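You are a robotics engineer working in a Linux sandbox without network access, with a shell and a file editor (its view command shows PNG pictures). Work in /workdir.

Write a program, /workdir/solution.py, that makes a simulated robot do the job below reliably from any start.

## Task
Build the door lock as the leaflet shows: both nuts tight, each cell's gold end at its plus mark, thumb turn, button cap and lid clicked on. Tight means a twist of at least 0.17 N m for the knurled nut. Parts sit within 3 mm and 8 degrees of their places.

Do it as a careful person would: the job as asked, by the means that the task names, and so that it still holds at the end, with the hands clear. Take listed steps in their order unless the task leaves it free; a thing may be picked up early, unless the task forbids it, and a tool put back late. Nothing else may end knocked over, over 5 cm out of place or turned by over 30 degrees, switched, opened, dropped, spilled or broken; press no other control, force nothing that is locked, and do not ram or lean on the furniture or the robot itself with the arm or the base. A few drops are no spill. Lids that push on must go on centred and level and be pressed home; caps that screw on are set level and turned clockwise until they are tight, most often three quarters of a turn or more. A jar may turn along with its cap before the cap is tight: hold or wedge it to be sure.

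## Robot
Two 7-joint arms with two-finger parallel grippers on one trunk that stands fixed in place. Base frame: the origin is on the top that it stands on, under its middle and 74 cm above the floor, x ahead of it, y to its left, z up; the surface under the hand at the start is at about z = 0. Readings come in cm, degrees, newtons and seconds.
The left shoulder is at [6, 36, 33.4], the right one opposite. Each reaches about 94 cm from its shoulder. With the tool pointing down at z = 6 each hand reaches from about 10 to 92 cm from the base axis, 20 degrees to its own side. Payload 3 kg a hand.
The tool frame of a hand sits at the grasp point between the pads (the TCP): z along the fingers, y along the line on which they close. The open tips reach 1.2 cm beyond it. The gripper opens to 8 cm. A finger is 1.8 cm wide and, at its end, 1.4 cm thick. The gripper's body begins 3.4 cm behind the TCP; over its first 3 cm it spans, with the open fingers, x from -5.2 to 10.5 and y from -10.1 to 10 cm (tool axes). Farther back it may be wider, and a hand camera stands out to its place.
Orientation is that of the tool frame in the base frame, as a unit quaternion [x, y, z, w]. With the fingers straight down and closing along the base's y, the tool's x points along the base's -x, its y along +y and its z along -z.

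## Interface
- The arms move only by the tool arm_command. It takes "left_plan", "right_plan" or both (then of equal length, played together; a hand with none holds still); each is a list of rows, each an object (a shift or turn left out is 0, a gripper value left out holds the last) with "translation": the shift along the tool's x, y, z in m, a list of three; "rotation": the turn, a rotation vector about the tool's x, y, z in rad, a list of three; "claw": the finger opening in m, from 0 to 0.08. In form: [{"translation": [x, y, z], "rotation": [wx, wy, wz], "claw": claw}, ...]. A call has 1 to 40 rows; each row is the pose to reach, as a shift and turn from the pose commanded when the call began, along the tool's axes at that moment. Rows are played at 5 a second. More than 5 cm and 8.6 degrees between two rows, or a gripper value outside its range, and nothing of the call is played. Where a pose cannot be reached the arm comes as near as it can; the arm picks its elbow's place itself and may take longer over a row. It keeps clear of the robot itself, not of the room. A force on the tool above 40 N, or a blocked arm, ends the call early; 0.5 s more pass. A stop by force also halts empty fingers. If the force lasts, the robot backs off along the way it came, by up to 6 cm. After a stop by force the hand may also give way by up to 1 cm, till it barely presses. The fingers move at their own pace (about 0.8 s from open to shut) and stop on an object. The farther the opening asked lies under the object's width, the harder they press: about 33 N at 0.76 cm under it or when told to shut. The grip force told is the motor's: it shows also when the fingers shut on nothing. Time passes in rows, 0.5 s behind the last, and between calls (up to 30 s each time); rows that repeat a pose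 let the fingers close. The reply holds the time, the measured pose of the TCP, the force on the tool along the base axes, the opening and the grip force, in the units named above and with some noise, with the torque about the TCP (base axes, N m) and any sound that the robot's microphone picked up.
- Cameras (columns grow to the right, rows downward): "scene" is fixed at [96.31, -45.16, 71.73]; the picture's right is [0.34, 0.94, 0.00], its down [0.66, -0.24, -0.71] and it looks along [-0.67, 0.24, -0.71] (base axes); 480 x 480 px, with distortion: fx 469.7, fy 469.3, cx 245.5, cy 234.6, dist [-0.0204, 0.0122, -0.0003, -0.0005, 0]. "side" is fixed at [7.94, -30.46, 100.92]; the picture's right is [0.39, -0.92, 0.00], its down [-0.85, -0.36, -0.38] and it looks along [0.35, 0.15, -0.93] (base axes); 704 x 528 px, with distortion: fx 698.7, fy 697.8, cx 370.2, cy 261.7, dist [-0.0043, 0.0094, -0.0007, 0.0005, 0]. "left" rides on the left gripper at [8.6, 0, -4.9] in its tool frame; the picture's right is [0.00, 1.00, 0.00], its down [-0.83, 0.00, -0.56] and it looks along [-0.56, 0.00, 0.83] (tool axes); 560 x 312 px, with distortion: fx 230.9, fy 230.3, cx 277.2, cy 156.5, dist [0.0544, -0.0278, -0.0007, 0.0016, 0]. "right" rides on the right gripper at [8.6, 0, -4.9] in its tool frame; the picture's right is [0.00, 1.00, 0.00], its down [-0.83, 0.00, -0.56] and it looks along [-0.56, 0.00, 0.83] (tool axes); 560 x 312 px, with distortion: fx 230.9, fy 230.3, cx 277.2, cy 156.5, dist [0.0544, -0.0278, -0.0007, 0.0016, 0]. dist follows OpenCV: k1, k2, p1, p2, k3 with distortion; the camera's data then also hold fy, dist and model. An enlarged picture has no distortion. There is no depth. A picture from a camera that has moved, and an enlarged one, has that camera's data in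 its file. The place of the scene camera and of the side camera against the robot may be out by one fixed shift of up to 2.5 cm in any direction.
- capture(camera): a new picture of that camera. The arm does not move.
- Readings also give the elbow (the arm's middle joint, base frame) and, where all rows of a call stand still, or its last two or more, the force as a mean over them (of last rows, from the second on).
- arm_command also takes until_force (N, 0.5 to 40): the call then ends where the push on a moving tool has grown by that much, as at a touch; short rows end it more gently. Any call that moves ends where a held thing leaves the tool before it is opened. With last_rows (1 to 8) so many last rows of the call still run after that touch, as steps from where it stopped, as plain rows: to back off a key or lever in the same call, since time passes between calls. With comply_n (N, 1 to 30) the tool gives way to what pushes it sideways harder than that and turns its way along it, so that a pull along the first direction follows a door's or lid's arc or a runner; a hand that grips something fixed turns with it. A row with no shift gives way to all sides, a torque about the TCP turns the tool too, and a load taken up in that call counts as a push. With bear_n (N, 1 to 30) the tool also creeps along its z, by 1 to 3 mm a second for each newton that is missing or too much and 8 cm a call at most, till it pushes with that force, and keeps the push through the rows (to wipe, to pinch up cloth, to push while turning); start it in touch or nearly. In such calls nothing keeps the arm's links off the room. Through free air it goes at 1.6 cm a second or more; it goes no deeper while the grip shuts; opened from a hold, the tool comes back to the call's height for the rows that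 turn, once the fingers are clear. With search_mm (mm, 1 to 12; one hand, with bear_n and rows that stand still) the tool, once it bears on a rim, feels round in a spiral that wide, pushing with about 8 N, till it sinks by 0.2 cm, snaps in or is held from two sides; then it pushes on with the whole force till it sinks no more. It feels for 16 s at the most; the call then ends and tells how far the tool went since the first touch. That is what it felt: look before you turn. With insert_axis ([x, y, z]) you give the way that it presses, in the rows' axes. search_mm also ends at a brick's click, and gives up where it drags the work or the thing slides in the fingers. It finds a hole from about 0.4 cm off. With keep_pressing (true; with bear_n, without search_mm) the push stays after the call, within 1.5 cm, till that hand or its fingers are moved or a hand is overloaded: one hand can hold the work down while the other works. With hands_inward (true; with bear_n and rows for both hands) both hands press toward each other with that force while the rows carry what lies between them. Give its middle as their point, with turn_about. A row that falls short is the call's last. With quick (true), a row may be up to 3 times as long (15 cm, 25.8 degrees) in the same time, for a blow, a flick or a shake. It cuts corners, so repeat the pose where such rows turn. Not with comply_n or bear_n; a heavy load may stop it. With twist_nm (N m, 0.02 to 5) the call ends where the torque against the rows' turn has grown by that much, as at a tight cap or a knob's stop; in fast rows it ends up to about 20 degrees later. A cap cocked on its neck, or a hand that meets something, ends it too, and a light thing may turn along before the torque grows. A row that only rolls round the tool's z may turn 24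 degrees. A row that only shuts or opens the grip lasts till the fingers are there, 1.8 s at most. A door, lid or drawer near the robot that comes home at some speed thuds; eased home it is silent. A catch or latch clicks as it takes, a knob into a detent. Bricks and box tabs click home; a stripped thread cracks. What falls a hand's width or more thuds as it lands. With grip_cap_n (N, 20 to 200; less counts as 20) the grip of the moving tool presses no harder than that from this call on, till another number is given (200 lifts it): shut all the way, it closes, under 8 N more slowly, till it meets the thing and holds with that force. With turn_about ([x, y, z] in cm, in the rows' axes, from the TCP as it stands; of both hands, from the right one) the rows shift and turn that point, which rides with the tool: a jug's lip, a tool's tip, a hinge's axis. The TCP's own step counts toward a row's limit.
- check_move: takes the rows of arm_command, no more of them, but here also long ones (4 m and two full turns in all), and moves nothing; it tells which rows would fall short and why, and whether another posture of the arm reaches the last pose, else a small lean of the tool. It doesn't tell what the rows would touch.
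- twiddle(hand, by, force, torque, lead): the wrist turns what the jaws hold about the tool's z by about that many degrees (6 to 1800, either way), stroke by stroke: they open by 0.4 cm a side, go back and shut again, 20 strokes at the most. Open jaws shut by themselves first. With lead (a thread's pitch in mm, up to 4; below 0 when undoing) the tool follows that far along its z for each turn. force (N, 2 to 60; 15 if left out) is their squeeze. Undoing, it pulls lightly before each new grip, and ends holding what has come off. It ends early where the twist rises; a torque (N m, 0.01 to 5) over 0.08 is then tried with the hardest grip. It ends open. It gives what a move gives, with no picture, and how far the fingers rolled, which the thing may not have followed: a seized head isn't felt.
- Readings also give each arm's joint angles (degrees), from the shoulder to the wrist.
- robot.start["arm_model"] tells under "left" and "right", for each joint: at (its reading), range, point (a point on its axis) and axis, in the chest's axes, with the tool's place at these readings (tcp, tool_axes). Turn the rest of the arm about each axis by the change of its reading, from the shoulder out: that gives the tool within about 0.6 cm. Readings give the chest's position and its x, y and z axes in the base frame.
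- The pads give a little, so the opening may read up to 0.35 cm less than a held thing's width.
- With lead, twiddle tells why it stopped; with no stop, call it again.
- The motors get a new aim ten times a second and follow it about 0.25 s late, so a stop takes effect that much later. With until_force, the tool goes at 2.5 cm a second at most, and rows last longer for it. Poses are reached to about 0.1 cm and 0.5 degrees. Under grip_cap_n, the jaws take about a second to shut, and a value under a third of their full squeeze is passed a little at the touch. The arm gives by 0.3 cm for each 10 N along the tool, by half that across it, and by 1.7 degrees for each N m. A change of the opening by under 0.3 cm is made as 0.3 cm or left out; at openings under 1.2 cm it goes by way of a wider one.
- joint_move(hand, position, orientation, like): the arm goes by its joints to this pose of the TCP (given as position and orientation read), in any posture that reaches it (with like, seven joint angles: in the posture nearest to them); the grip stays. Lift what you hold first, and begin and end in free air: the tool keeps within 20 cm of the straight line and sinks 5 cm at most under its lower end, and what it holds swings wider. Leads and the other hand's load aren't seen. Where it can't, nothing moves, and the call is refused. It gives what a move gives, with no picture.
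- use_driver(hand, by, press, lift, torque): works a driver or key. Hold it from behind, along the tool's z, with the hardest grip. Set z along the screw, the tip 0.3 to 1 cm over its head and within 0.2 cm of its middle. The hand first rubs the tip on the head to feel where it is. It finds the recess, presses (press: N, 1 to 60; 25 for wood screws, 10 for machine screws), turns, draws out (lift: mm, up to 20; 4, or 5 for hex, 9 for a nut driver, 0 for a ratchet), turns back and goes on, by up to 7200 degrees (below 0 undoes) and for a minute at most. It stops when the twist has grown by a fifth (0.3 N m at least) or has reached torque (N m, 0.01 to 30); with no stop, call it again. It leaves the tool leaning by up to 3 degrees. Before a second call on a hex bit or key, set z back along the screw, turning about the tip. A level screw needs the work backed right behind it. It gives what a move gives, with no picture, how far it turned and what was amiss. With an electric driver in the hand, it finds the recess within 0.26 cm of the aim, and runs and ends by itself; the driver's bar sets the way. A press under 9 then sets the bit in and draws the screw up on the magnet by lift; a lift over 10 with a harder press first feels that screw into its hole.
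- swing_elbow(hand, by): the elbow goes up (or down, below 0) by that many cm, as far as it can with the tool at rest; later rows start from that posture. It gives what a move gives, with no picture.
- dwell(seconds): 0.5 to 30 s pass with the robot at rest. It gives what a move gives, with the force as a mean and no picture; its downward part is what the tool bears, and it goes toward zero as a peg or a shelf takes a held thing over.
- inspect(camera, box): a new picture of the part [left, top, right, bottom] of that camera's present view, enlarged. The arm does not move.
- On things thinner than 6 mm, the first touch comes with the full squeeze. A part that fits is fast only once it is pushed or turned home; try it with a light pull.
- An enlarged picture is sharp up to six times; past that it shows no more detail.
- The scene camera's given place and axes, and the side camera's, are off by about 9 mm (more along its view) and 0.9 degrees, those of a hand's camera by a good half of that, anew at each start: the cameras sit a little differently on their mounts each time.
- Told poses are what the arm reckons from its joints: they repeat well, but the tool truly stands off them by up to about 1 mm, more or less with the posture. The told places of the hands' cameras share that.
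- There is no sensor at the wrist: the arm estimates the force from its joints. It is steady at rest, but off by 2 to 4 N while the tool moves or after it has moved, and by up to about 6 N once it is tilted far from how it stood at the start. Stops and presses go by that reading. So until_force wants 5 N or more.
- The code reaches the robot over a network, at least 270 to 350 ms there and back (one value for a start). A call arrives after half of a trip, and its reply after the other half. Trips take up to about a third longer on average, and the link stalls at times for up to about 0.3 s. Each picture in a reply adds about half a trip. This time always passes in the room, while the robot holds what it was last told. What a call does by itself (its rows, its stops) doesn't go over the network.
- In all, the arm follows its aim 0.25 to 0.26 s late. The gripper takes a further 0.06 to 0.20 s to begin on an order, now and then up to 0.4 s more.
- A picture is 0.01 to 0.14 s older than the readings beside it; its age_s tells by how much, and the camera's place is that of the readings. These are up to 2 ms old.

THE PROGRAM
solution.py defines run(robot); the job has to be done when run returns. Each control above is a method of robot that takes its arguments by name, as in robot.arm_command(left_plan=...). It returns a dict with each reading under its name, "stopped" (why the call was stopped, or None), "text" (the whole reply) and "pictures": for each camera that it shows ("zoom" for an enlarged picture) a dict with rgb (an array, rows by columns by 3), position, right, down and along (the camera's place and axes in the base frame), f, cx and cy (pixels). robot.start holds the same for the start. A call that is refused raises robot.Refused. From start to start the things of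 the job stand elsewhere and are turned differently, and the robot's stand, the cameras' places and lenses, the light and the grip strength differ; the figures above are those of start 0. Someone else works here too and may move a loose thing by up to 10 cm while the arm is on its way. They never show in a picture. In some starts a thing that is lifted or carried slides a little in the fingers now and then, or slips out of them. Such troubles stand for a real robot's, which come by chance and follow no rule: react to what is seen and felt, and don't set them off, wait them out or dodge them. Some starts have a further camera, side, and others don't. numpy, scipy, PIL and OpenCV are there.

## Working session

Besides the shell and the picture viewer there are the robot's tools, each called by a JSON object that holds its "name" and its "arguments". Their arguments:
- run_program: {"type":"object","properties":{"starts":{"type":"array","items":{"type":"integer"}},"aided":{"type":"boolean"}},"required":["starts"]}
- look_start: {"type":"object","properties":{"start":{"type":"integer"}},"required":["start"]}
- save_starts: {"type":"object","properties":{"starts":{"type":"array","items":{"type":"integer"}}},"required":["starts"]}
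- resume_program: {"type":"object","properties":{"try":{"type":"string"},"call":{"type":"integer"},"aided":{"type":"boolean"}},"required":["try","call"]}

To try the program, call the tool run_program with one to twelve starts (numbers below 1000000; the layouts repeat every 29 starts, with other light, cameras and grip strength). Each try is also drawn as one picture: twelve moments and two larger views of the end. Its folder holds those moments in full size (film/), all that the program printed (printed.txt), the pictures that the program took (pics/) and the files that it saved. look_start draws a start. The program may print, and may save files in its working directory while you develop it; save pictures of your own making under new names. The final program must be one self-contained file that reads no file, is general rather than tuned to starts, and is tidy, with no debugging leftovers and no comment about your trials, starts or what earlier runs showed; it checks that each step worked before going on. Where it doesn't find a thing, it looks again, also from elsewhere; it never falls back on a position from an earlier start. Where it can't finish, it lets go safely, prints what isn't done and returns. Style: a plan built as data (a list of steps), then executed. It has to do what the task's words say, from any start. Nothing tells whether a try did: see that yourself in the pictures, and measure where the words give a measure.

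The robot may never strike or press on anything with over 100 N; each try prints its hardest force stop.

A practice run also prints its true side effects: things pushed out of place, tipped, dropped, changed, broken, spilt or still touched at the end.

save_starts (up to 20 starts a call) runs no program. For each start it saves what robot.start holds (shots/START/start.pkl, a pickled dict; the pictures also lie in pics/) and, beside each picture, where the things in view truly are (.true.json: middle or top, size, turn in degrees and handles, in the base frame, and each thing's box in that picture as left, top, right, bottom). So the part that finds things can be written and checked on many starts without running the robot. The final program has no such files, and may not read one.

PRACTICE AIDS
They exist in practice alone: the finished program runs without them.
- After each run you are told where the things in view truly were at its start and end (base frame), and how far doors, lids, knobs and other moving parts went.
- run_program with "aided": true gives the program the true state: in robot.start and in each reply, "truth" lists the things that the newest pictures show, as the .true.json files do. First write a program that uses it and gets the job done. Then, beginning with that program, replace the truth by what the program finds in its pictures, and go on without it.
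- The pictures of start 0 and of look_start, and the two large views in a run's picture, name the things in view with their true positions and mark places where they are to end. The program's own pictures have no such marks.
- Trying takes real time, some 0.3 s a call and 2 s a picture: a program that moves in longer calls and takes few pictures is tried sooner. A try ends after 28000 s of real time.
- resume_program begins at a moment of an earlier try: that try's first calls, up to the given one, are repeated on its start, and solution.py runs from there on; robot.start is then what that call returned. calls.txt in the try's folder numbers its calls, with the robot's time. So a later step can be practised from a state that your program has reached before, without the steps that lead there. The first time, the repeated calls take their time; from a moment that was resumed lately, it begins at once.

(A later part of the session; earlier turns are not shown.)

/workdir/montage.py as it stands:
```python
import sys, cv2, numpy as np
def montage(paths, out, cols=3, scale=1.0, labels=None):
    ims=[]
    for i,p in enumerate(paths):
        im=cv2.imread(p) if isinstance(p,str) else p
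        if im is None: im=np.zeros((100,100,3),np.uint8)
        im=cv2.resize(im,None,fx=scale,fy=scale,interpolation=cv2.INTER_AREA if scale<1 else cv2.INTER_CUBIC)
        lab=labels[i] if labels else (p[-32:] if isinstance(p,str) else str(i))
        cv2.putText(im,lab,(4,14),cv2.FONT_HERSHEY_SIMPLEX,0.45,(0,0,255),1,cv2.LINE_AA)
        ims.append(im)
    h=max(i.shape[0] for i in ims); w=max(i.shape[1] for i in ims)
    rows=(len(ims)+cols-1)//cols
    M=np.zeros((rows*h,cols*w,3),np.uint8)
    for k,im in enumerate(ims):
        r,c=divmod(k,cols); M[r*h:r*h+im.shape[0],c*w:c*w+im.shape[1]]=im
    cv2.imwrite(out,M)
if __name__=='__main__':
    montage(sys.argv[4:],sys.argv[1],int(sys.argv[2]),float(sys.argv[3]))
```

View /workdir/view/a.png

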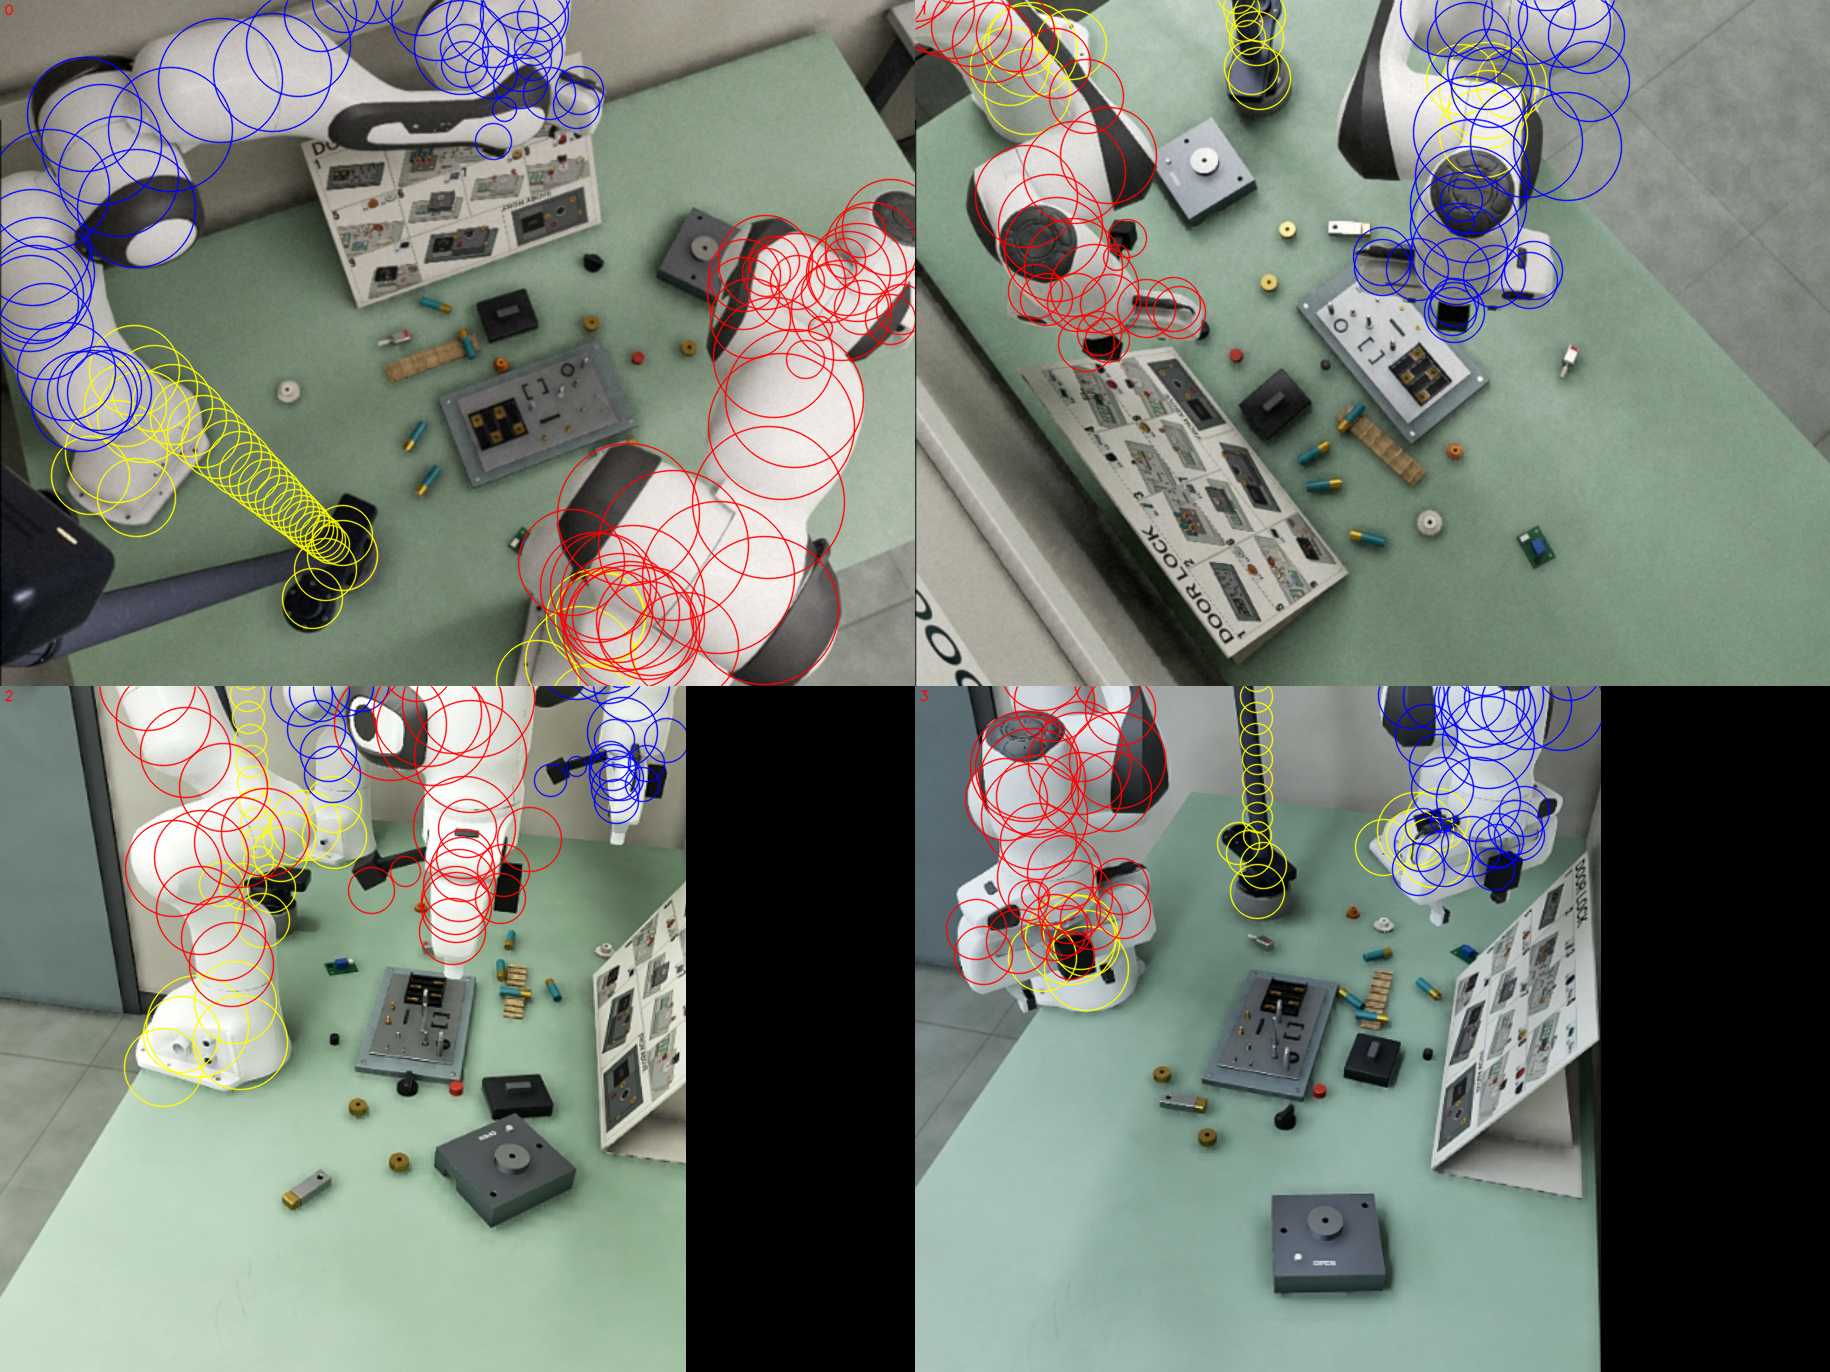

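View /workdir/view/b.png

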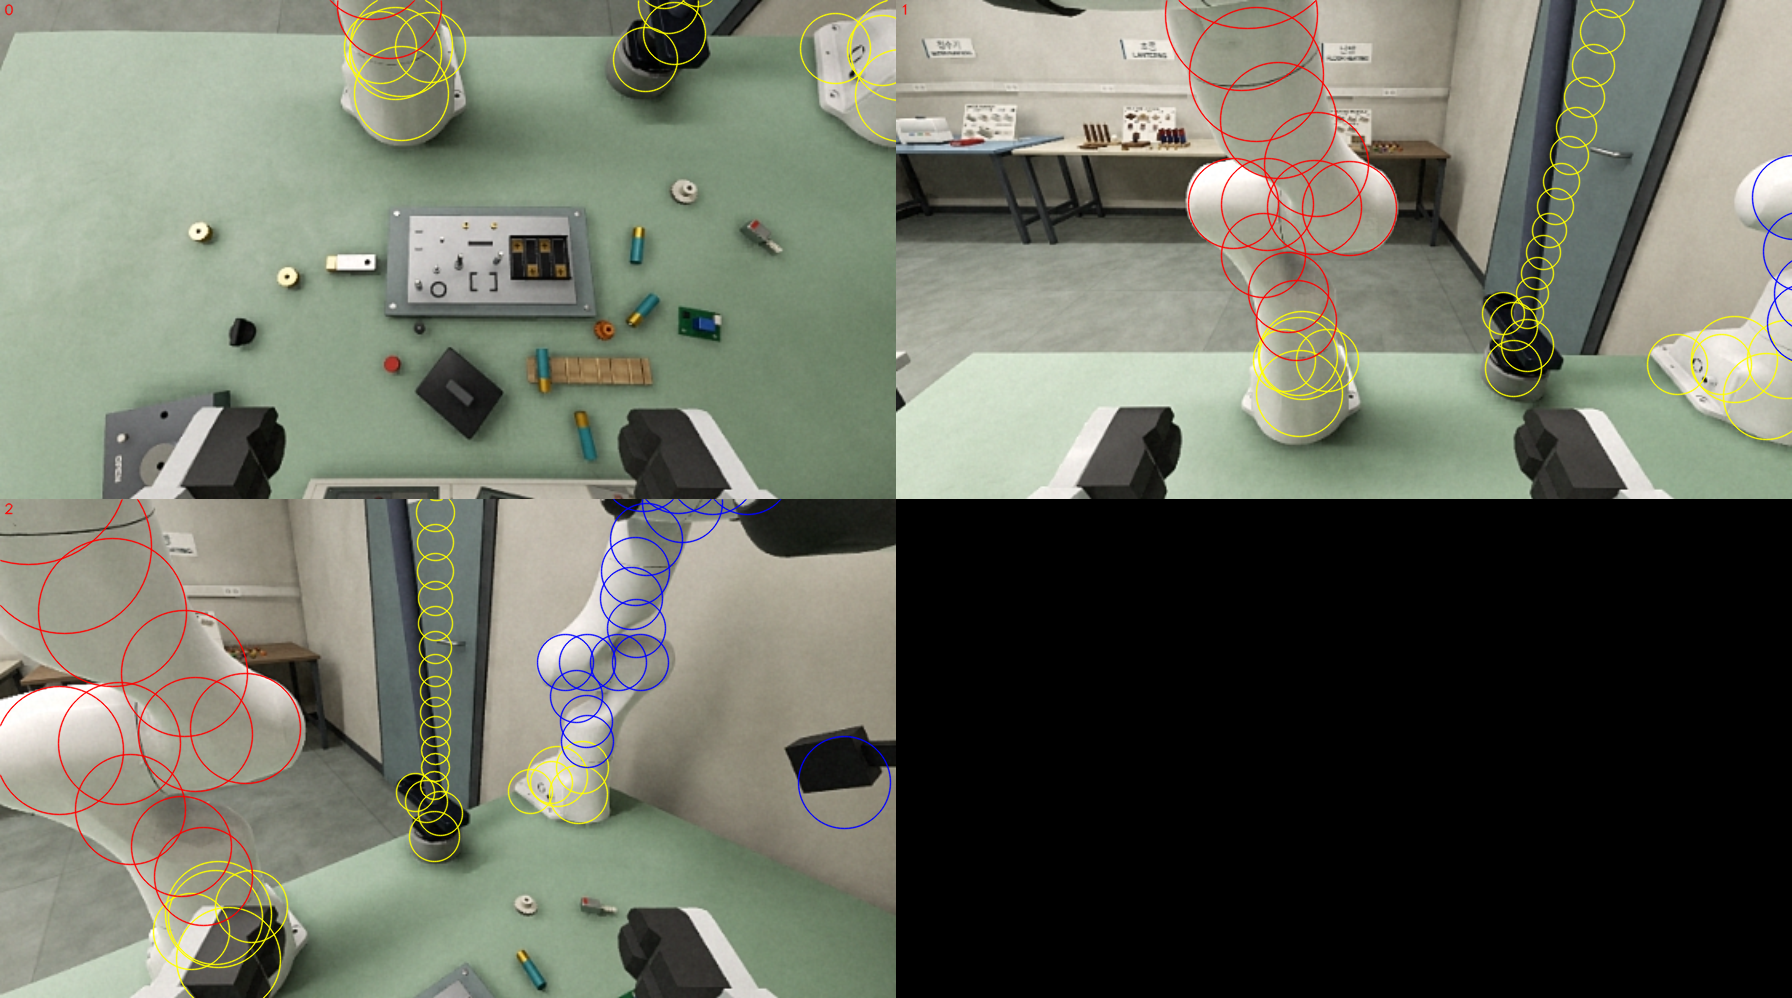

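```bash
cd /workdir; ls -la; cat src/a_geom.py
```

```text
total 100
drwxr-xr-x  8 agent agent 4096 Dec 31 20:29 .
drwxr-xr-x 22 root  root  4096 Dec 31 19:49 ..
-rw-r--r--  1 agent agent 3849 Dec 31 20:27 dev.py
-rw-r--r--  1 agent agent 3230 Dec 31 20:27 fitplate.py
-rw-r--r--  1 agent agent 2167 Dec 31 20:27 fitplate2.py
-rw-r--r--  1 agent agent 1214 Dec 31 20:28 fitplate3.py
-rw-r--r--  1 agent agent 1107 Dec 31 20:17 lay.py
-rw-r--r--  1 agent agent  913 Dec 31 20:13 montage.py
-rw-r--r--  1 agent agent 1592 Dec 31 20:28 o1.txt
-rw-r--r--  1 agent agent 1598 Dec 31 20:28 o2.txt
-rw-r--r--  1 agent agent 1435 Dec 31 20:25 ortho.py
drwxr-xr-x  2 agent agent 4096 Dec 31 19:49 pics
-rw-r--r--  1 agent agent 1778 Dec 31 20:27 plate0.pkl
-rw-r--r--  1 agent agent 3184 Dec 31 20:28 plate_cam.pkl
-rw-r--r--  1 agent agent 3184 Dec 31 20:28 plate_tool.pkl
drwxr-xr-x  6 agent agent 4096 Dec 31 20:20 runs
drwxr-xr-x 42 agent agent 4096 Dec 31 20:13 shots
-rw-r--r--  1 agent agent 3714 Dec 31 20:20 solution.py
drwxr-xr-x  2 agent agent 4096 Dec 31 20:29 src
drwxr-xr-x  3 agent agent 4096 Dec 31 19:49 start0
-rw-r--r--  1 agent agent 1323 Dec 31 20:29 t_arm.py
-rw-r--r--  1 agent agent  667 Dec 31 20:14 truth.py
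drwxr-xr-x  2 agent agent 4096 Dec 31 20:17 view
-rw-r--r--  1 agent agent 2305 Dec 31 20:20 xlib.py
"""Builds the door lock of the leaflet with two arms and their hand cameras.

Lengths are in cm and angles in degrees unless a name says otherwise. A pose is a 4 x 4 matrix.
"""
import itertools
from dataclasses import dataclass, field

import cv2
import numpy as np
from scipy import ndimage
from scipy.spatial import ConvexHull
from scipy.spatial.transform import Rotation


# ---------------------------------------------------------------- poses

def pose(xyz=(0, 0, 0), yaw=0.0):
    """A shift and a turn about z."""
    c, s = np.cos(np.radians(yaw)), np.sin(np.radians(yaw))
    return np.array([[c, -s, 0, xyz[0]], [s, c, 0, xyz[1]], [0, 0, 1, xyz[2]], [0, 0, 0, 1.0]])


def shift(x=0.0, y=0.0, z=0.0):
    return pose((x, y, z))


def twist(v):
    """The pose given by three shifts and a rotation vector."""
    T = pose(v[:3])
    T[:3, :3] = cv2.Rodrigues(np.radians(np.array(v[3:6], float)))[0]
    return T


def turn(x=0.0, y=0.0, z=0.0):
    return twist([0, 0, 0, x, y, z])


def untwist(T):
    return np.r_[T[:3, 3], Rotation.from_matrix(T[:3, :3]).as_rotvec(degrees=True)]


def inv(T):
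    out = np.eye(4)
    out[:3, :3] = T[:3, :3].T
    out[:3, 3] = -T[:3, :3].T @ T[:3, 3]
    return out


def apply(T, points):
    return np.asarray(points, float) @ T[:3, :3].T + T[:3, 3]


def yaw_of(T):
    return np.degrees(np.arctan2(T[1, 0], T[0, 0]))


def wrap(angle, period=360.0):
    return (angle + period / 2) % period - period / 2


def norm(v, axis=-1):
    return np.sqrt(np.sum(np.square(v), axis=axis))


# ---------------------------------------------------------------- shapes

class Solid:
    """A convex piece of one colour. A flat one is a mark on a face that looks along `facing`."""

    def __init__(self, points, colour, facing=None):
        self.points = np.array(points, float)
        self.colour = colour
        self.facing = None if facing is None else np.array(facing, float)
        self._planes = None

    @property
    def planes(self):
        if self._planes is None:
            self._planes = np.unique(ConvexHull(self.points).equations.round(5), axis=0)
        return self._planes

    def moved(self, T):
        facing = None if self.facing is None else T[:3, :3] @ self.facing
        return Solid(apply(T, self.points), self.colour, facing)


def circle(x, y, z, r, n=28):
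    a = np.arange(n) * 2 * np.pi / n
    r = r * (1 + (np.pi / n) ** 2 / 3)
    return np.c_[x + r * np.cos(a), y + r * np.sin(a), np.full(n, z, float)]


def block(x, y, z, colour, bevel=0.0):
    """A box between the limits x, y and z, with its edges rounded by `bevel`."""
    inner = np.array(list(itertools.product(*[(lo + bevel, hi - bevel) for lo, hi in (x, y, z)])))
    if not bevel:
        return Solid(inner, colour)
    out = np.sign(inner - inner.mean(0))
    ways = np.array([w for w in itertools.product((0, 1), repeat=3) if any(w)], float)
    ways /= norm(ways)[:, None]
    return Solid((inner[:, None] + bevel * out[:, None] * ways).reshape(-1, 3), colour)


def rod(x, y, z, r, colour, bevel=0.0):
    """An upright cylinder between the heights z, with its top edge cut by `bevel`."""
    rings = [circle(x, y, z[0], r), circle(x, y, z[1] - bevel, r)]
    return Solid(np.vstack(rings + ([circle(x, y, z[1], r - bevel)] if bevel else [])), colour)


def disc(x, y, z, r, colour):
    return Solid(circle(x, y, z, r), colour, (0, 0, 1))


def patch(x, y, z, colour):
    return Solid([(u, v, z) for u in x for v in y], colour, (0, 0, 1))


def placed(solids, T):
    return [s.moved(T) for s in solids]


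def blocked(eye, points, solids):
    """Which of the points are hidden from the eye by any of the solids."""
    rays = points - eye
    lengths = norm(rays)
    hidden = np.zeros(len(points), bool)
    for s in solids:
        if s.facing is not None:
            continue
        middle = s.points.mean(0) - eye
        reach = np.max(norm(s.points - eye - middle))
        near = np.flatnonzero((middle @ middle - (rays @ middle / lengths) ** 2 < reach ** 2) & ~hidden)
        if len(near):
            rate = rays[near] @ s.planes[:, :3].T
            gap = -(s.planes[:, :3] @ eye + s.planes[:, 3] + 0.008)
            t = gap / np.where(np.abs(rate) < 1e-9, 1e-9, rate)
            enter = np.where(rate < -1e-9, t, 0).max(1)
            hidden[near] = enter < np.where(rate < -1e-9, 1, t).min(1).clip(None, 1)
    return hidden


# ---------------------------------------------------------------- pictures

class Picture:
    """A picture with the model of its camera. `at` is the camera's pose: x right, y down, z ahead."""

    def __init__(self, data, at=None):
        self.rgb = data['rgb']
        self.height, self.width = self.rgb.shape[:2]
        self.focal = np.array([data['f'], data.get('fy', data['f'])], float)
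        self.centre = np.array([data['cx'], data['cy']], float)
        self.dist = np.array(data.get('dist', np.zeros(5)), float)
        self.told = pose(data['position'])
        axes = np.column_stack([data['right'], data['down'], data['along']])
        self.told[:3, :3] = Rotation.from_matrix(axes).as_matrix()
        self.at = self.told if at is None else at
        self._tone = None

    @property
    def tone(self):
        """The picture with its dark tones spread, for finding edges."""
        if self._tone is None:
            self._tone = cv2.GaussianBlur(np.sqrt(self.rgb.astype(np.float32) + 12), (0, 0), 0.7)
        return self._tone

    def pixels(self, local):
        """Where points in the camera's own frame show."""
        xy = local[..., :2] / np.maximum(local[..., 2:], 1e-2)
        if self.dist.any():
            k1, k2, p1, p2, _ = self.dist
            x, y = xy[..., 0].clip(-3, 3), xy[..., 1].clip(-3, 3)
            r2 = np.minimum(x * x + y * y, 2.3)
            gain = 1 + k1 * r2 + k2 * r2 * r2
            xy = np.stack([x * gain + 2 * p1 * x * y + p2 * (r2 + 2 * x * x),
                           y * gain + 2 * p2 * x * y + p1 * (r2 + 2 * y * y)], -1)
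        return xy * self.focal + self.centre - 0.5

    def project(self, points):
        return self.pixels(apply(inv(self.at), points))

    def inside(self, uv, border=0):
        return np.all((uv >= border) & (uv <= [self.width - 1 - border, self.height - 1 - border]), axis=-1)

    def on_level(self, uv, z):
        """The points at height z that show at these pixels."""
        K = np.array([[self.focal[0], 0, self.centre[0] - 0.5], [0, self.focal[1], self.centre[1] - 0.5], [0, 0, 1]])
        xy = cv2.undistortPoints(np.array(uv, float).reshape(-1, 1, 2), K, self.dist)[:, 0]
        rays = np.c_[xy, np.ones(len(xy))] @ self.at[:3, :3].T
        return self.at[:3, 3] + rays * ((z - self.at[2, 3]) / np.minimum(rays[:, 2], -1e-3))[:, None]


def sample(image, uv):
    return cv2.remap(image, uv[..., 0].astype(np.float32), uv[..., 1].astype(np.float32), cv2.INTER_LINEAR,
                     borderMode=cv2.BORDER_REPLICATE)
```

```bash
cd /workdir; cat src/b_arm.py; cat xlib.py; cat t_arm.py; cat dev.py
```

```text
# ---------------------------------------------------------------- the arms
# Joint angles are kept in the right arm's sense; the left arm reads its roll joints the other way.

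HANDS = ('left', 'right')
OTHER = {'left': 'right', 'right': 'left'}
SHOULDER = {'left': np.array([6.0, 36.0, 33.4]), 'right': np.array([6.0, -36.0, 33.4])}
SENSE = {'left': np.array([-1, 1, -1, 1, -1, 1, -1.0]), 'right': np.ones(7)}
JOINT_RANGE = np.array([[-164, 164], [-99, 99], [-164, 164], [6, 174], [-164, 164], [-33, 179], [-209, 119.0]])
LIMITS = {h: np.sort(JOINT_RANGE * SENSE[h][:, None], axis=1) for h in HANDS}
LINKS = np.array([[0, 0, 0], [0, 0, 0], [0, 0, 31.6], [8.25, 0, 0], [-8.25, 0, 38.4], [0, 0, 0], [-8.8, 0, 0]])
AXES = (2, 1, 2, 1, 2, 1, 2)
TOOL_LENGTH = 20.7
POINTING_DOWN = turn(y=180)
MOUNT = shift(8.6, 0, -4.9) @ turn(y=-34.2) @ turn(z=90)
TIP = 1.2

# Spheres (x, y, z, radius) that cover each link in its own frame; the last list is in the tool frame.
LINK_SPHERES = [
    [(0, -7.3, 0, 5.8), (0, -3, 0, 5.8), (0, -4, -7, 5.6), (0, -1, -12.5, 5.6), (0, 0, -17, 5.8)],
    [(0, 7.3, 0, 5.8), (0, 3, 0, 5.8), (0, 4, 7, 5.6), (0, 1, 12.5, 5.6), (0, 0, 17, 5.8)],
    [(0, 0, -10, 5.8), (3, 2, -4.5, 5.8), (8.25, 6, 0, 5.5), (8.25, 2, 0, 5.7)],
    [(0, -2, 0, 5.7), (0, -6, 0, 5.5), (-5.2, -2, 4.5, 5.8), (-8.25, 0, 10, 5.8)],
    [(0, 0, -23, 5.8), (0, 3, -18.5, 5.3), (0, 6.5, -14, 3.8), (0, 8.3, -10, 3.5), (0, 9.3, -6, 3.7),
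     (0, 8.3, 0, 5), (0, 4.5, 0, 5.2)],
    [(0, -0.8, 0, 5.2), (-4.5, 0, -0.5, 5.2), (-8.8, 0, -4, 5), (-8.8, 0, 1, 5)],
    [(0, 0, -13, 4.8), (-6, 0, -12.3, 3), (0, 0, -7, 3.5), (0, 4, -6.7, 3.3), (0, -4, -6.7, 3.3),
     (0, 7.7, -6.3, 3), (0, -7.7, -6.3, 3), (0, 7.7, -9.5, 3), (0, -7.7, -9.5, 3),
     (-4, 0, -6, 2.5), (-4, 0, -9, 2.5), (5.3, 0, -8, 1.5), (8.6, 0, -5.6, 2.3)],
]
SPHERE_LINK = np.concatenate([[k] * len(s) for k, s in enumerate(LINK_SPHERES)])
SPHERES = np.vstack(LINK_SPHERES)
SPHERES[SPHERE_LINK == 6, 2] += TOOL_LENGTH
FOOT_SPHERES = np.array([(0, 0, 10, 5.9), (0.3, 0, 3, 6.9), (-6, 0, 5, 7.5), (-10.5, 4, 0, 5.8), (-10.5, -4, 0, 5.8)])
MAST_SPHERES = np.array([(0, 0, 2.5, 5), (2, 0, 9, 4.2), (-3, 0, 9, 4.2), (-7, 0, 9, 4)]
                        + [(0, 0, z, 2.6) for z in np.arange(14, 90, 3.5)])
STAND_SPHERES = np.vstack([MAST_SPHERES] + [FOOT_SPHERES + [*SHOULDER[h][:2], 0, 0] for h in HANDS])


def rotations(axis, angles):
    """Rotation matrices about y (axis 1) or z (axis 2)."""
    c, s = np.cos(np.radians(angles)), np.sin(np.radians(angles))
    R = np.zeros(np.shape(angles) + (3, 3))
    i, j = (2, 0) if axis == 1 else (0, 1)
    R[..., axis, axis], R[..., i, i], R[..., j, j], R[..., j, i], R[..., i, j] = 1, c, c, s, -s
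    return R


def link_frames(hand, q):
    """Axes (n, 7, 3, 3) and origins (n, 7, 3) of the links for postures q (n, 7)."""
    R, p = np.eye(3), np.tile(SHOULDER[hand], (len(q), 1))
    axes, origins = [], []
    for k in range(7):
        p = p + R @ LINKS[k]
        R = R @ rotations(AXES[k], q[:, k])
        axes.append(R)
        origins.append(p)
    return np.stack(axes, 1), np.stack(origins, 1)


def tool_pose(hand, q):
    R, p = link_frames(hand, np.array([q]))
    T = pose(p[0, 6] + TOOL_LENGTH * R[0, 6, :, 2])
    T[:3, :3] = R[0, 6]
    return T


def tool_at(xyz, yaw=0.0, lean=0.0):
    """The tool pointing down, camera behind it as seen along `yaw`, tips leant toward the camera's side."""
    return pose(xyz, yaw) @ POINTING_DOWN @ turn(y=lean)


def postures(hand, T, step=4.0):
    """All postures that give this tool pose, for rolls of the last joint `step` apart."""
    q7 = np.tile(np.arange(*LIMITS[hand][6], step), 2)
    branch = np.repeat([1, -1], len(q7) // 2)
    R6 = T[:3, :3] @ rotations(2, -q7)
    back = SHOULDER[hand] - (apply(T, [0, 0, -TOOL_LENGTH]) - R6 @ LINKS[6])
    upper, fore = LINKS[2] + LINKS[3], LINKS[4]
    with np.errstate(invalid='ignore'):
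        bend = np.arccos((norm(back) ** 2 - upper @ upper - fore @ fore) / (2 * norm(upper) * norm(fore)))
        q4 = np.degrees(bend + np.arctan2(upper[0], upper[2]) - np.arctan2(fore[0], fore[2]))
        v4 = -(rotations(1, -q4) @ upper + fore)
        v6 = np.einsum('nji,nj->ni', R6, back)
        q6 = np.degrees(branch * np.arccos(v4[:, 2] / np.hypot(v6[:, 0], v6[:, 2])) - np.arctan2(v6[:, 0], v6[:, 2]))
    v5 = np.einsum('nij,nj->ni', rotations(1, q6), v6)
    q5 = np.degrees(np.arctan2(0, v4[:, 0]) - np.arctan2(v5[:, 1], v5[:, 0]))
    R3 = R6 @ rotations(1, -q6) @ rotations(2, -q5) @ rotations(1, -q4)
    q1 = np.degrees(np.arctan2(R3[:, 1, 2], R3[:, 0, 2]))
    q2 = np.degrees(np.arccos(R3[:, 2, 2].clip(-1, 1)))
    q3 = np.degrees(np.arctan2(R3[:, 2, 1], -R3[:, 2, 0]))
    q = np.vstack([np.c_[wrap(np.c_[q1 + flip, sign * q2, q3 + flip, q4, q5, q6]), q7]
                   for sign, flip in ((1, 0), (-1, 180))])
    return q[limit_room(hand, q) > 0]


def limit_room(hand, q):
    return np.minimum(q - LIMITS[hand][:, 0], LIMITS[hand][:, 1] - q).min(-1)


def follow(hand, q, T, steps=4):
    """The postures through which the least joint motion takes the tool straight to T."""
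    start = tool_pose(hand, q)
    path = [np.array(q, float)]
    for k in range(1, steps + 1):
        goal, q = between(start, T, k / steps), path[-1].copy()
        for _ in range(3):
            R, p = (a[0] for a in link_frames(hand, q[None]))
            tcp = p[6] + TOOL_LENGTH * R[6, :, 2]
            axes = R[np.arange(7), :, AXES]
            J = np.c_[np.cross(axes, tcp - p), 30 * axes].T
            miss = np.r_[goal[:3, 3] - tcp, 30 * cv2.Rodrigues(goal[:3, :3] @ R[6].T)[0][:, 0]]
            q += np.degrees(J.T @ np.linalg.solve(J @ J.T + 0.01 * np.eye(6), miss))
        path.append(q)


def between(A, B, share):
    return A @ twist(untwist(inv(A) @ B) * share)


def sphere_centres(hand, q):
    R, p = link_frames(hand, q)
    return np.einsum('nkij,kj->nki', R[:, SPHERE_LINK], SPHERES[:, :3]) + p[:, SPHERE_LINK]
import numpy as np, pickle
from scipy.spatial.transform import Rotation as Rot
def pose(r,h): return np.array(r[h+'_position']), Rot.from_quat(r[h+'_orientation'])
def down(yaw,tilt=0): return Rot.from_euler('z',yaw,degrees=True)*Rot.from_quat([0,1,0,0])*Rot.from_euler('y',tilt,degrees=True)
class A:
    def __init__(s,robot): s.robot=robot; s.r=robot.start; s.log=[]
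    def rows(s,h,ways,step=4,astep=8):
        p0,R0=pose(s.r,h); rows=[]; pa,Ra=p0,R0
        for p,R in ways:
            p=np.array(p,float); w=(Ra.inv()*R).as_rotvec()
            n=int(max(1,np.ceil(np.linalg.norm(p-pa)/step),np.ceil(np.degrees(np.linalg.norm(w))/astep)))
            for k in range(1,n+1):
                pk=pa+(p-pa)*k/n; Rk=Ra*Rot.from_rotvec(w*k/n)
                rows.append(dict(translation=list(R0.inv().apply(pk-p0)/100),rotation=list((R0.inv()*Rk).as_rotvec())))
            pa,Ra=p,R
        return rows
    def go(s,h,p,R,claw=None,**kw):
        rows=s.rows(h,[(p,R)])
        if claw is not None:
            for x in rows: x['claw']=claw/100
        s.r=s.robot.arm_command(**{h+'_plan':rows},**kw)
        print(h,'go',np.round(p,1),'->',s.r[h+'_position'],s.r[h+'_joint angles'],s.r['stopped'],extra(s.r))
        return s.r
    def shot(s,cam,box=None,tag=''):
        if box is None: r=s.robot.capture(camera=cam); p=r['pictures'][cam]
        else: r=s.robot.inspect(camera=cam,box=[int(b) for b in box]); p=r['pictures']['zoom']
        s.log.append(dict(cam=cam,box=box,tag=tag,pic=p,read={k:v for k,v in s.r.items() if k not in('pictures','arm_model')}))
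        return p
    def save(s,name='log.pkl'): pickle.dump(s.log,open(name,'wb'))
def extra(r): return ' | '.join(l for l in r['text'].split('\n') if not l.startswith(('t:','left_','right_','chest','left joints','right joints')))
CAMP=np.array([8.6,0,-4.9]); CAMA=np.array([-0.56,0,0.83])/np.hypot(.56,.83)
def aim(target,yaw,tilt,dist):
    R=down(yaw,tilt); return np.array(target)-R.apply(CAMA)*dist-R.apply(CAMP),R
def proj(pic,P):
    d=np.array(P)-pic['position']; z=d@pic['along']
    return np.array([pic['cx']+pic['f']*(d@pic['right'])/z,pic['cy']+pic['f']*(d@pic['down'])/z])
def zoom_at(a,h,full,P,k):
    u,v=proj(full,P); w,hh=280/k,156/k
    u=np.clip(u,w,560-w); v=np.clip(v,hh,312-hh)
    return [u-w,v-hh,u+w,v+hh]
from dev import *
exec(open('src/b_arm.py').read())
print(MOUNT.round(3))
def draw(pic,read,k=1):
    im=cv2.resize(pic.rgb[...,::-1],None,fx=k,fy=k)
    S=[STAND_SPHERES]+[np.c_[sphere_centres(h,np.array([read[h+'_joint angles']])*SENSE[h])[0],SPHERES[:,3]] for h in HANDS]
    for s,c in zip(S,((0,255,255),(255,0,0),(0,0,255))):
        loc=apply(inv(pic.at),s[:,:3]); uv=pic.pixels(loc)
        for p,l,r in zip(uv,loc,s[:,3]):
            if l[2]>10: cv2.circle(im,(int(p[0]*k),int(p[1]*k)),int(k*r*pic.focal[0]/l[2]),c,1,cv2.LINE_AA)
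    return im
if __name__=='__main__':
    L=pickle.load(open('runs/005_start1/log.pkl','rb'))
    for l in L[:3]:
        for h in HANDS:
            q=np.array(l['read'][h+'_joint angles'])*SENSE[h]; T=tool_pose(h,q); Q=postures(h,T,1)
            print(untwist(inv(T)@toolpose(l['read'],h)).round(2),len(Q),np.abs(Q-q).max(1).min().round(2),max(np.abs(tool_pose(h,x)-T).max() for x in Q))
    ims=[]
    for s,c in((3,'side'),(16,'side'),(2,'scene'),(12,'scene')):
        d=pickle.load(open(f'shots/{s}/start.pkl','rb')); ims.append(draw(Picture(d['pictures'][c]),d,1.3 if c=='side' else 1.43))
    montage(ims,'view/a.png',2)
    ims=[draw(Picture(l['pic'],Picture(l['pic']).told@twist([-.27,-.37,1.27,0,.4,-.34])),l['read'],1.6) for l in L[:3]]
    montage(ims,'view/b.png',2)
import pickle,cv2,numpy as np,glob,sys
exec(open('/workdir/src/a_geom.py').read())
from montage import montage
def samples(pic,solids,T,step=5,others=()):
    """dev version: returns (solid idx,i,j,t), normals"""
    V=inv(pic.at)@T; eye=inv(V)[:3,3]; out=[];P=[];N=[]
    for k,s in enumerate(solids):
        if s.facing is not None and (eye-s.points[0])@s.facing<0.15*norm(eye-s.points[0]): continue
        loc=apply(V,s.points)
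        if loc[:,2].min()<1: continue
        uv=pic.pixels(loc); i=cv2.convexHull((loc[:,:2]/loc[:,2:]*1000).astype('f4'),returnPoints=False)[:,0]; j=np.roll(i,-1)
        d=uv[j]-uv[i]; L=norm(d); cum=np.r_[0,np.cumsum(L)]
        at=np.arange(step/2,cum[-1],step); e=np.searchsorted(cum,at)-1; t=(at-cum[e])/L[e]
        n=np.c_[d[e,1],-d[e,0]]/L[e,None]
        out.append(np.c_[np.full(len(e),k),i[e],j[e],t]); N.append(n); P.append(s.points[i[e]]*(1-t[:,None])+s.points[j[e]]*t[:,None])
    out=np.vstack(out);N=np.vstack(N);P=np.vstack(P)
    uv=pic.pixels(apply(V,P)); ok=pic.inside(uv,3)
    ok[ok]=~blocked(eye,P[ok],list(solids)+list(others))
    return out[ok],N[ok],uv[ok]
def where(solids,idx):
    off=np.r_[0,np.cumsum([len(s.points) for s in solids])]; A=np.vstack([s.points for s in solids])
    k=idx[:,0].astype(int); t=idx[:,3:4]
    return A[off[k]+idx[:,1].astype(int)]*(1-t)+A[off[k]+idx[:,2].astype(int)]*t
def measure(pic,uv,n,reach):
    s=np.arange(-reach-1.5,reach+1.51,0.5); tg=np.c_[-n[:,1],n[:,0]]
    prof=sum(sample(pic.tone,(uv+k*tg)[:,None]+s[None,:,None]*n[:,None]) for k in(-1,0,1))/3
    g=norm(prof[:,4:]-prof[:,:-4]); s=s[2:-2]
    peak=(g[:,1:-1]>=g[:,:-2])&(g[:,1:-1]>g[:,2:])
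    k=np.argmax(g[:,1:-1]*peak*np.exp(-0.5*(s[1:-1]/reach)**2*2),1)+1; r=np.arange(len(k))
    a,b,c=g[r,k-1],g[r,k],g[r,k+1]
    return s[k]+0.25*(a-c)/np.minimum(a-2*b+c,-1e-6)*peak[r,k-1],b*peak[r,k-1]
def overlay(pic,solids,T,k=2,gain=1.0,step=4):
    im=cv2.resize((255*(pic.rgb[...,::-1]/255.)**gain).astype('u1'),None,fx=k,fy=k,interpolation=cv2.INTER_CUBIC)
    idx,n,uv=samples(pic,solids,T,step)
    for p in uv: cv2.circle(im,(int(((p[0]+.5)*k-.5)*16),int(((p[1]+.5)*k-.5)*16)),10,(255,0,255),-1,cv2.LINE_AA,4)
    return im
def toolpose(read,h):
    T=pose(read[h+'_position']); T[:3,:3]=Rotation.from_quat(read[h+'_orientation']).as_matrix(); return T
def bundle(pics,build,params,free,setcam,reaches,prior={},step=5,verbose=True):
    """build(params)->(solids,T); setcam(params,k)->camera pose"""
    for reach in reaches:
        solids,T=build(params); obs=[]
        for k,p in enumerate(pics):
            p.at=setcam(params,k); idx,n,uv=samples(p,solids,T,step)
            if len(uv)==0: obs.append(None); continue
            rp=max(1.5,reach*p.focal[0]/norm(p.at[:3,3]-T[:3,3]))
            d,g=measure(p,uv,n,rp); ok=g>0.5
            obs.append((idx[ok],n[ok],uv[ok]+d[ok,None]*n[ok],np.minimum(g[ok]/2,1),rp))
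        def res(q):
            so,T=build(q)
            return np.concatenate([((p.pixels(apply(inv(setcam(q,k))@T,where(so,o[0])))-o[2])*o[1]).sum(1) for k,(p,o) in enumerate(zip(pics,obs)) if o])
        r=res(params); J=np.array([(res({**params,f:params[f]+1e-3})-r)/1e-3 for f in free]).T
        w0=np.concatenate([o[3] for o in obs if o]); sc=np.concatenate([np.full(len(o[3]),max(.5,o[4]/4)) for o in obs if o])
        x=np.zeros(len(free)); pw=np.array([1/prior[f][1]**2 if f in prior else 0 for f in free]); p0=np.array([prior[f][0]-params[f] if f in prior else 0 for f in free])
        for it in range(6):
            w=w0/(1+((r+J@x)/sc)**2)**2
            H=J.T@(J*w[:,None])+np.diag(pw+3); x=np.linalg.solve(H,-J.T@(w*r)+pw*p0)
        for f,v in zip(free,x): params[f]+=v
        if verbose: print('reach',reach,'n',len(r),'median px',np.median(np.abs(r+J@x)).round(3))
    for k,p in enumerate(pics): p.at=setcam(params,k)
    return params
```

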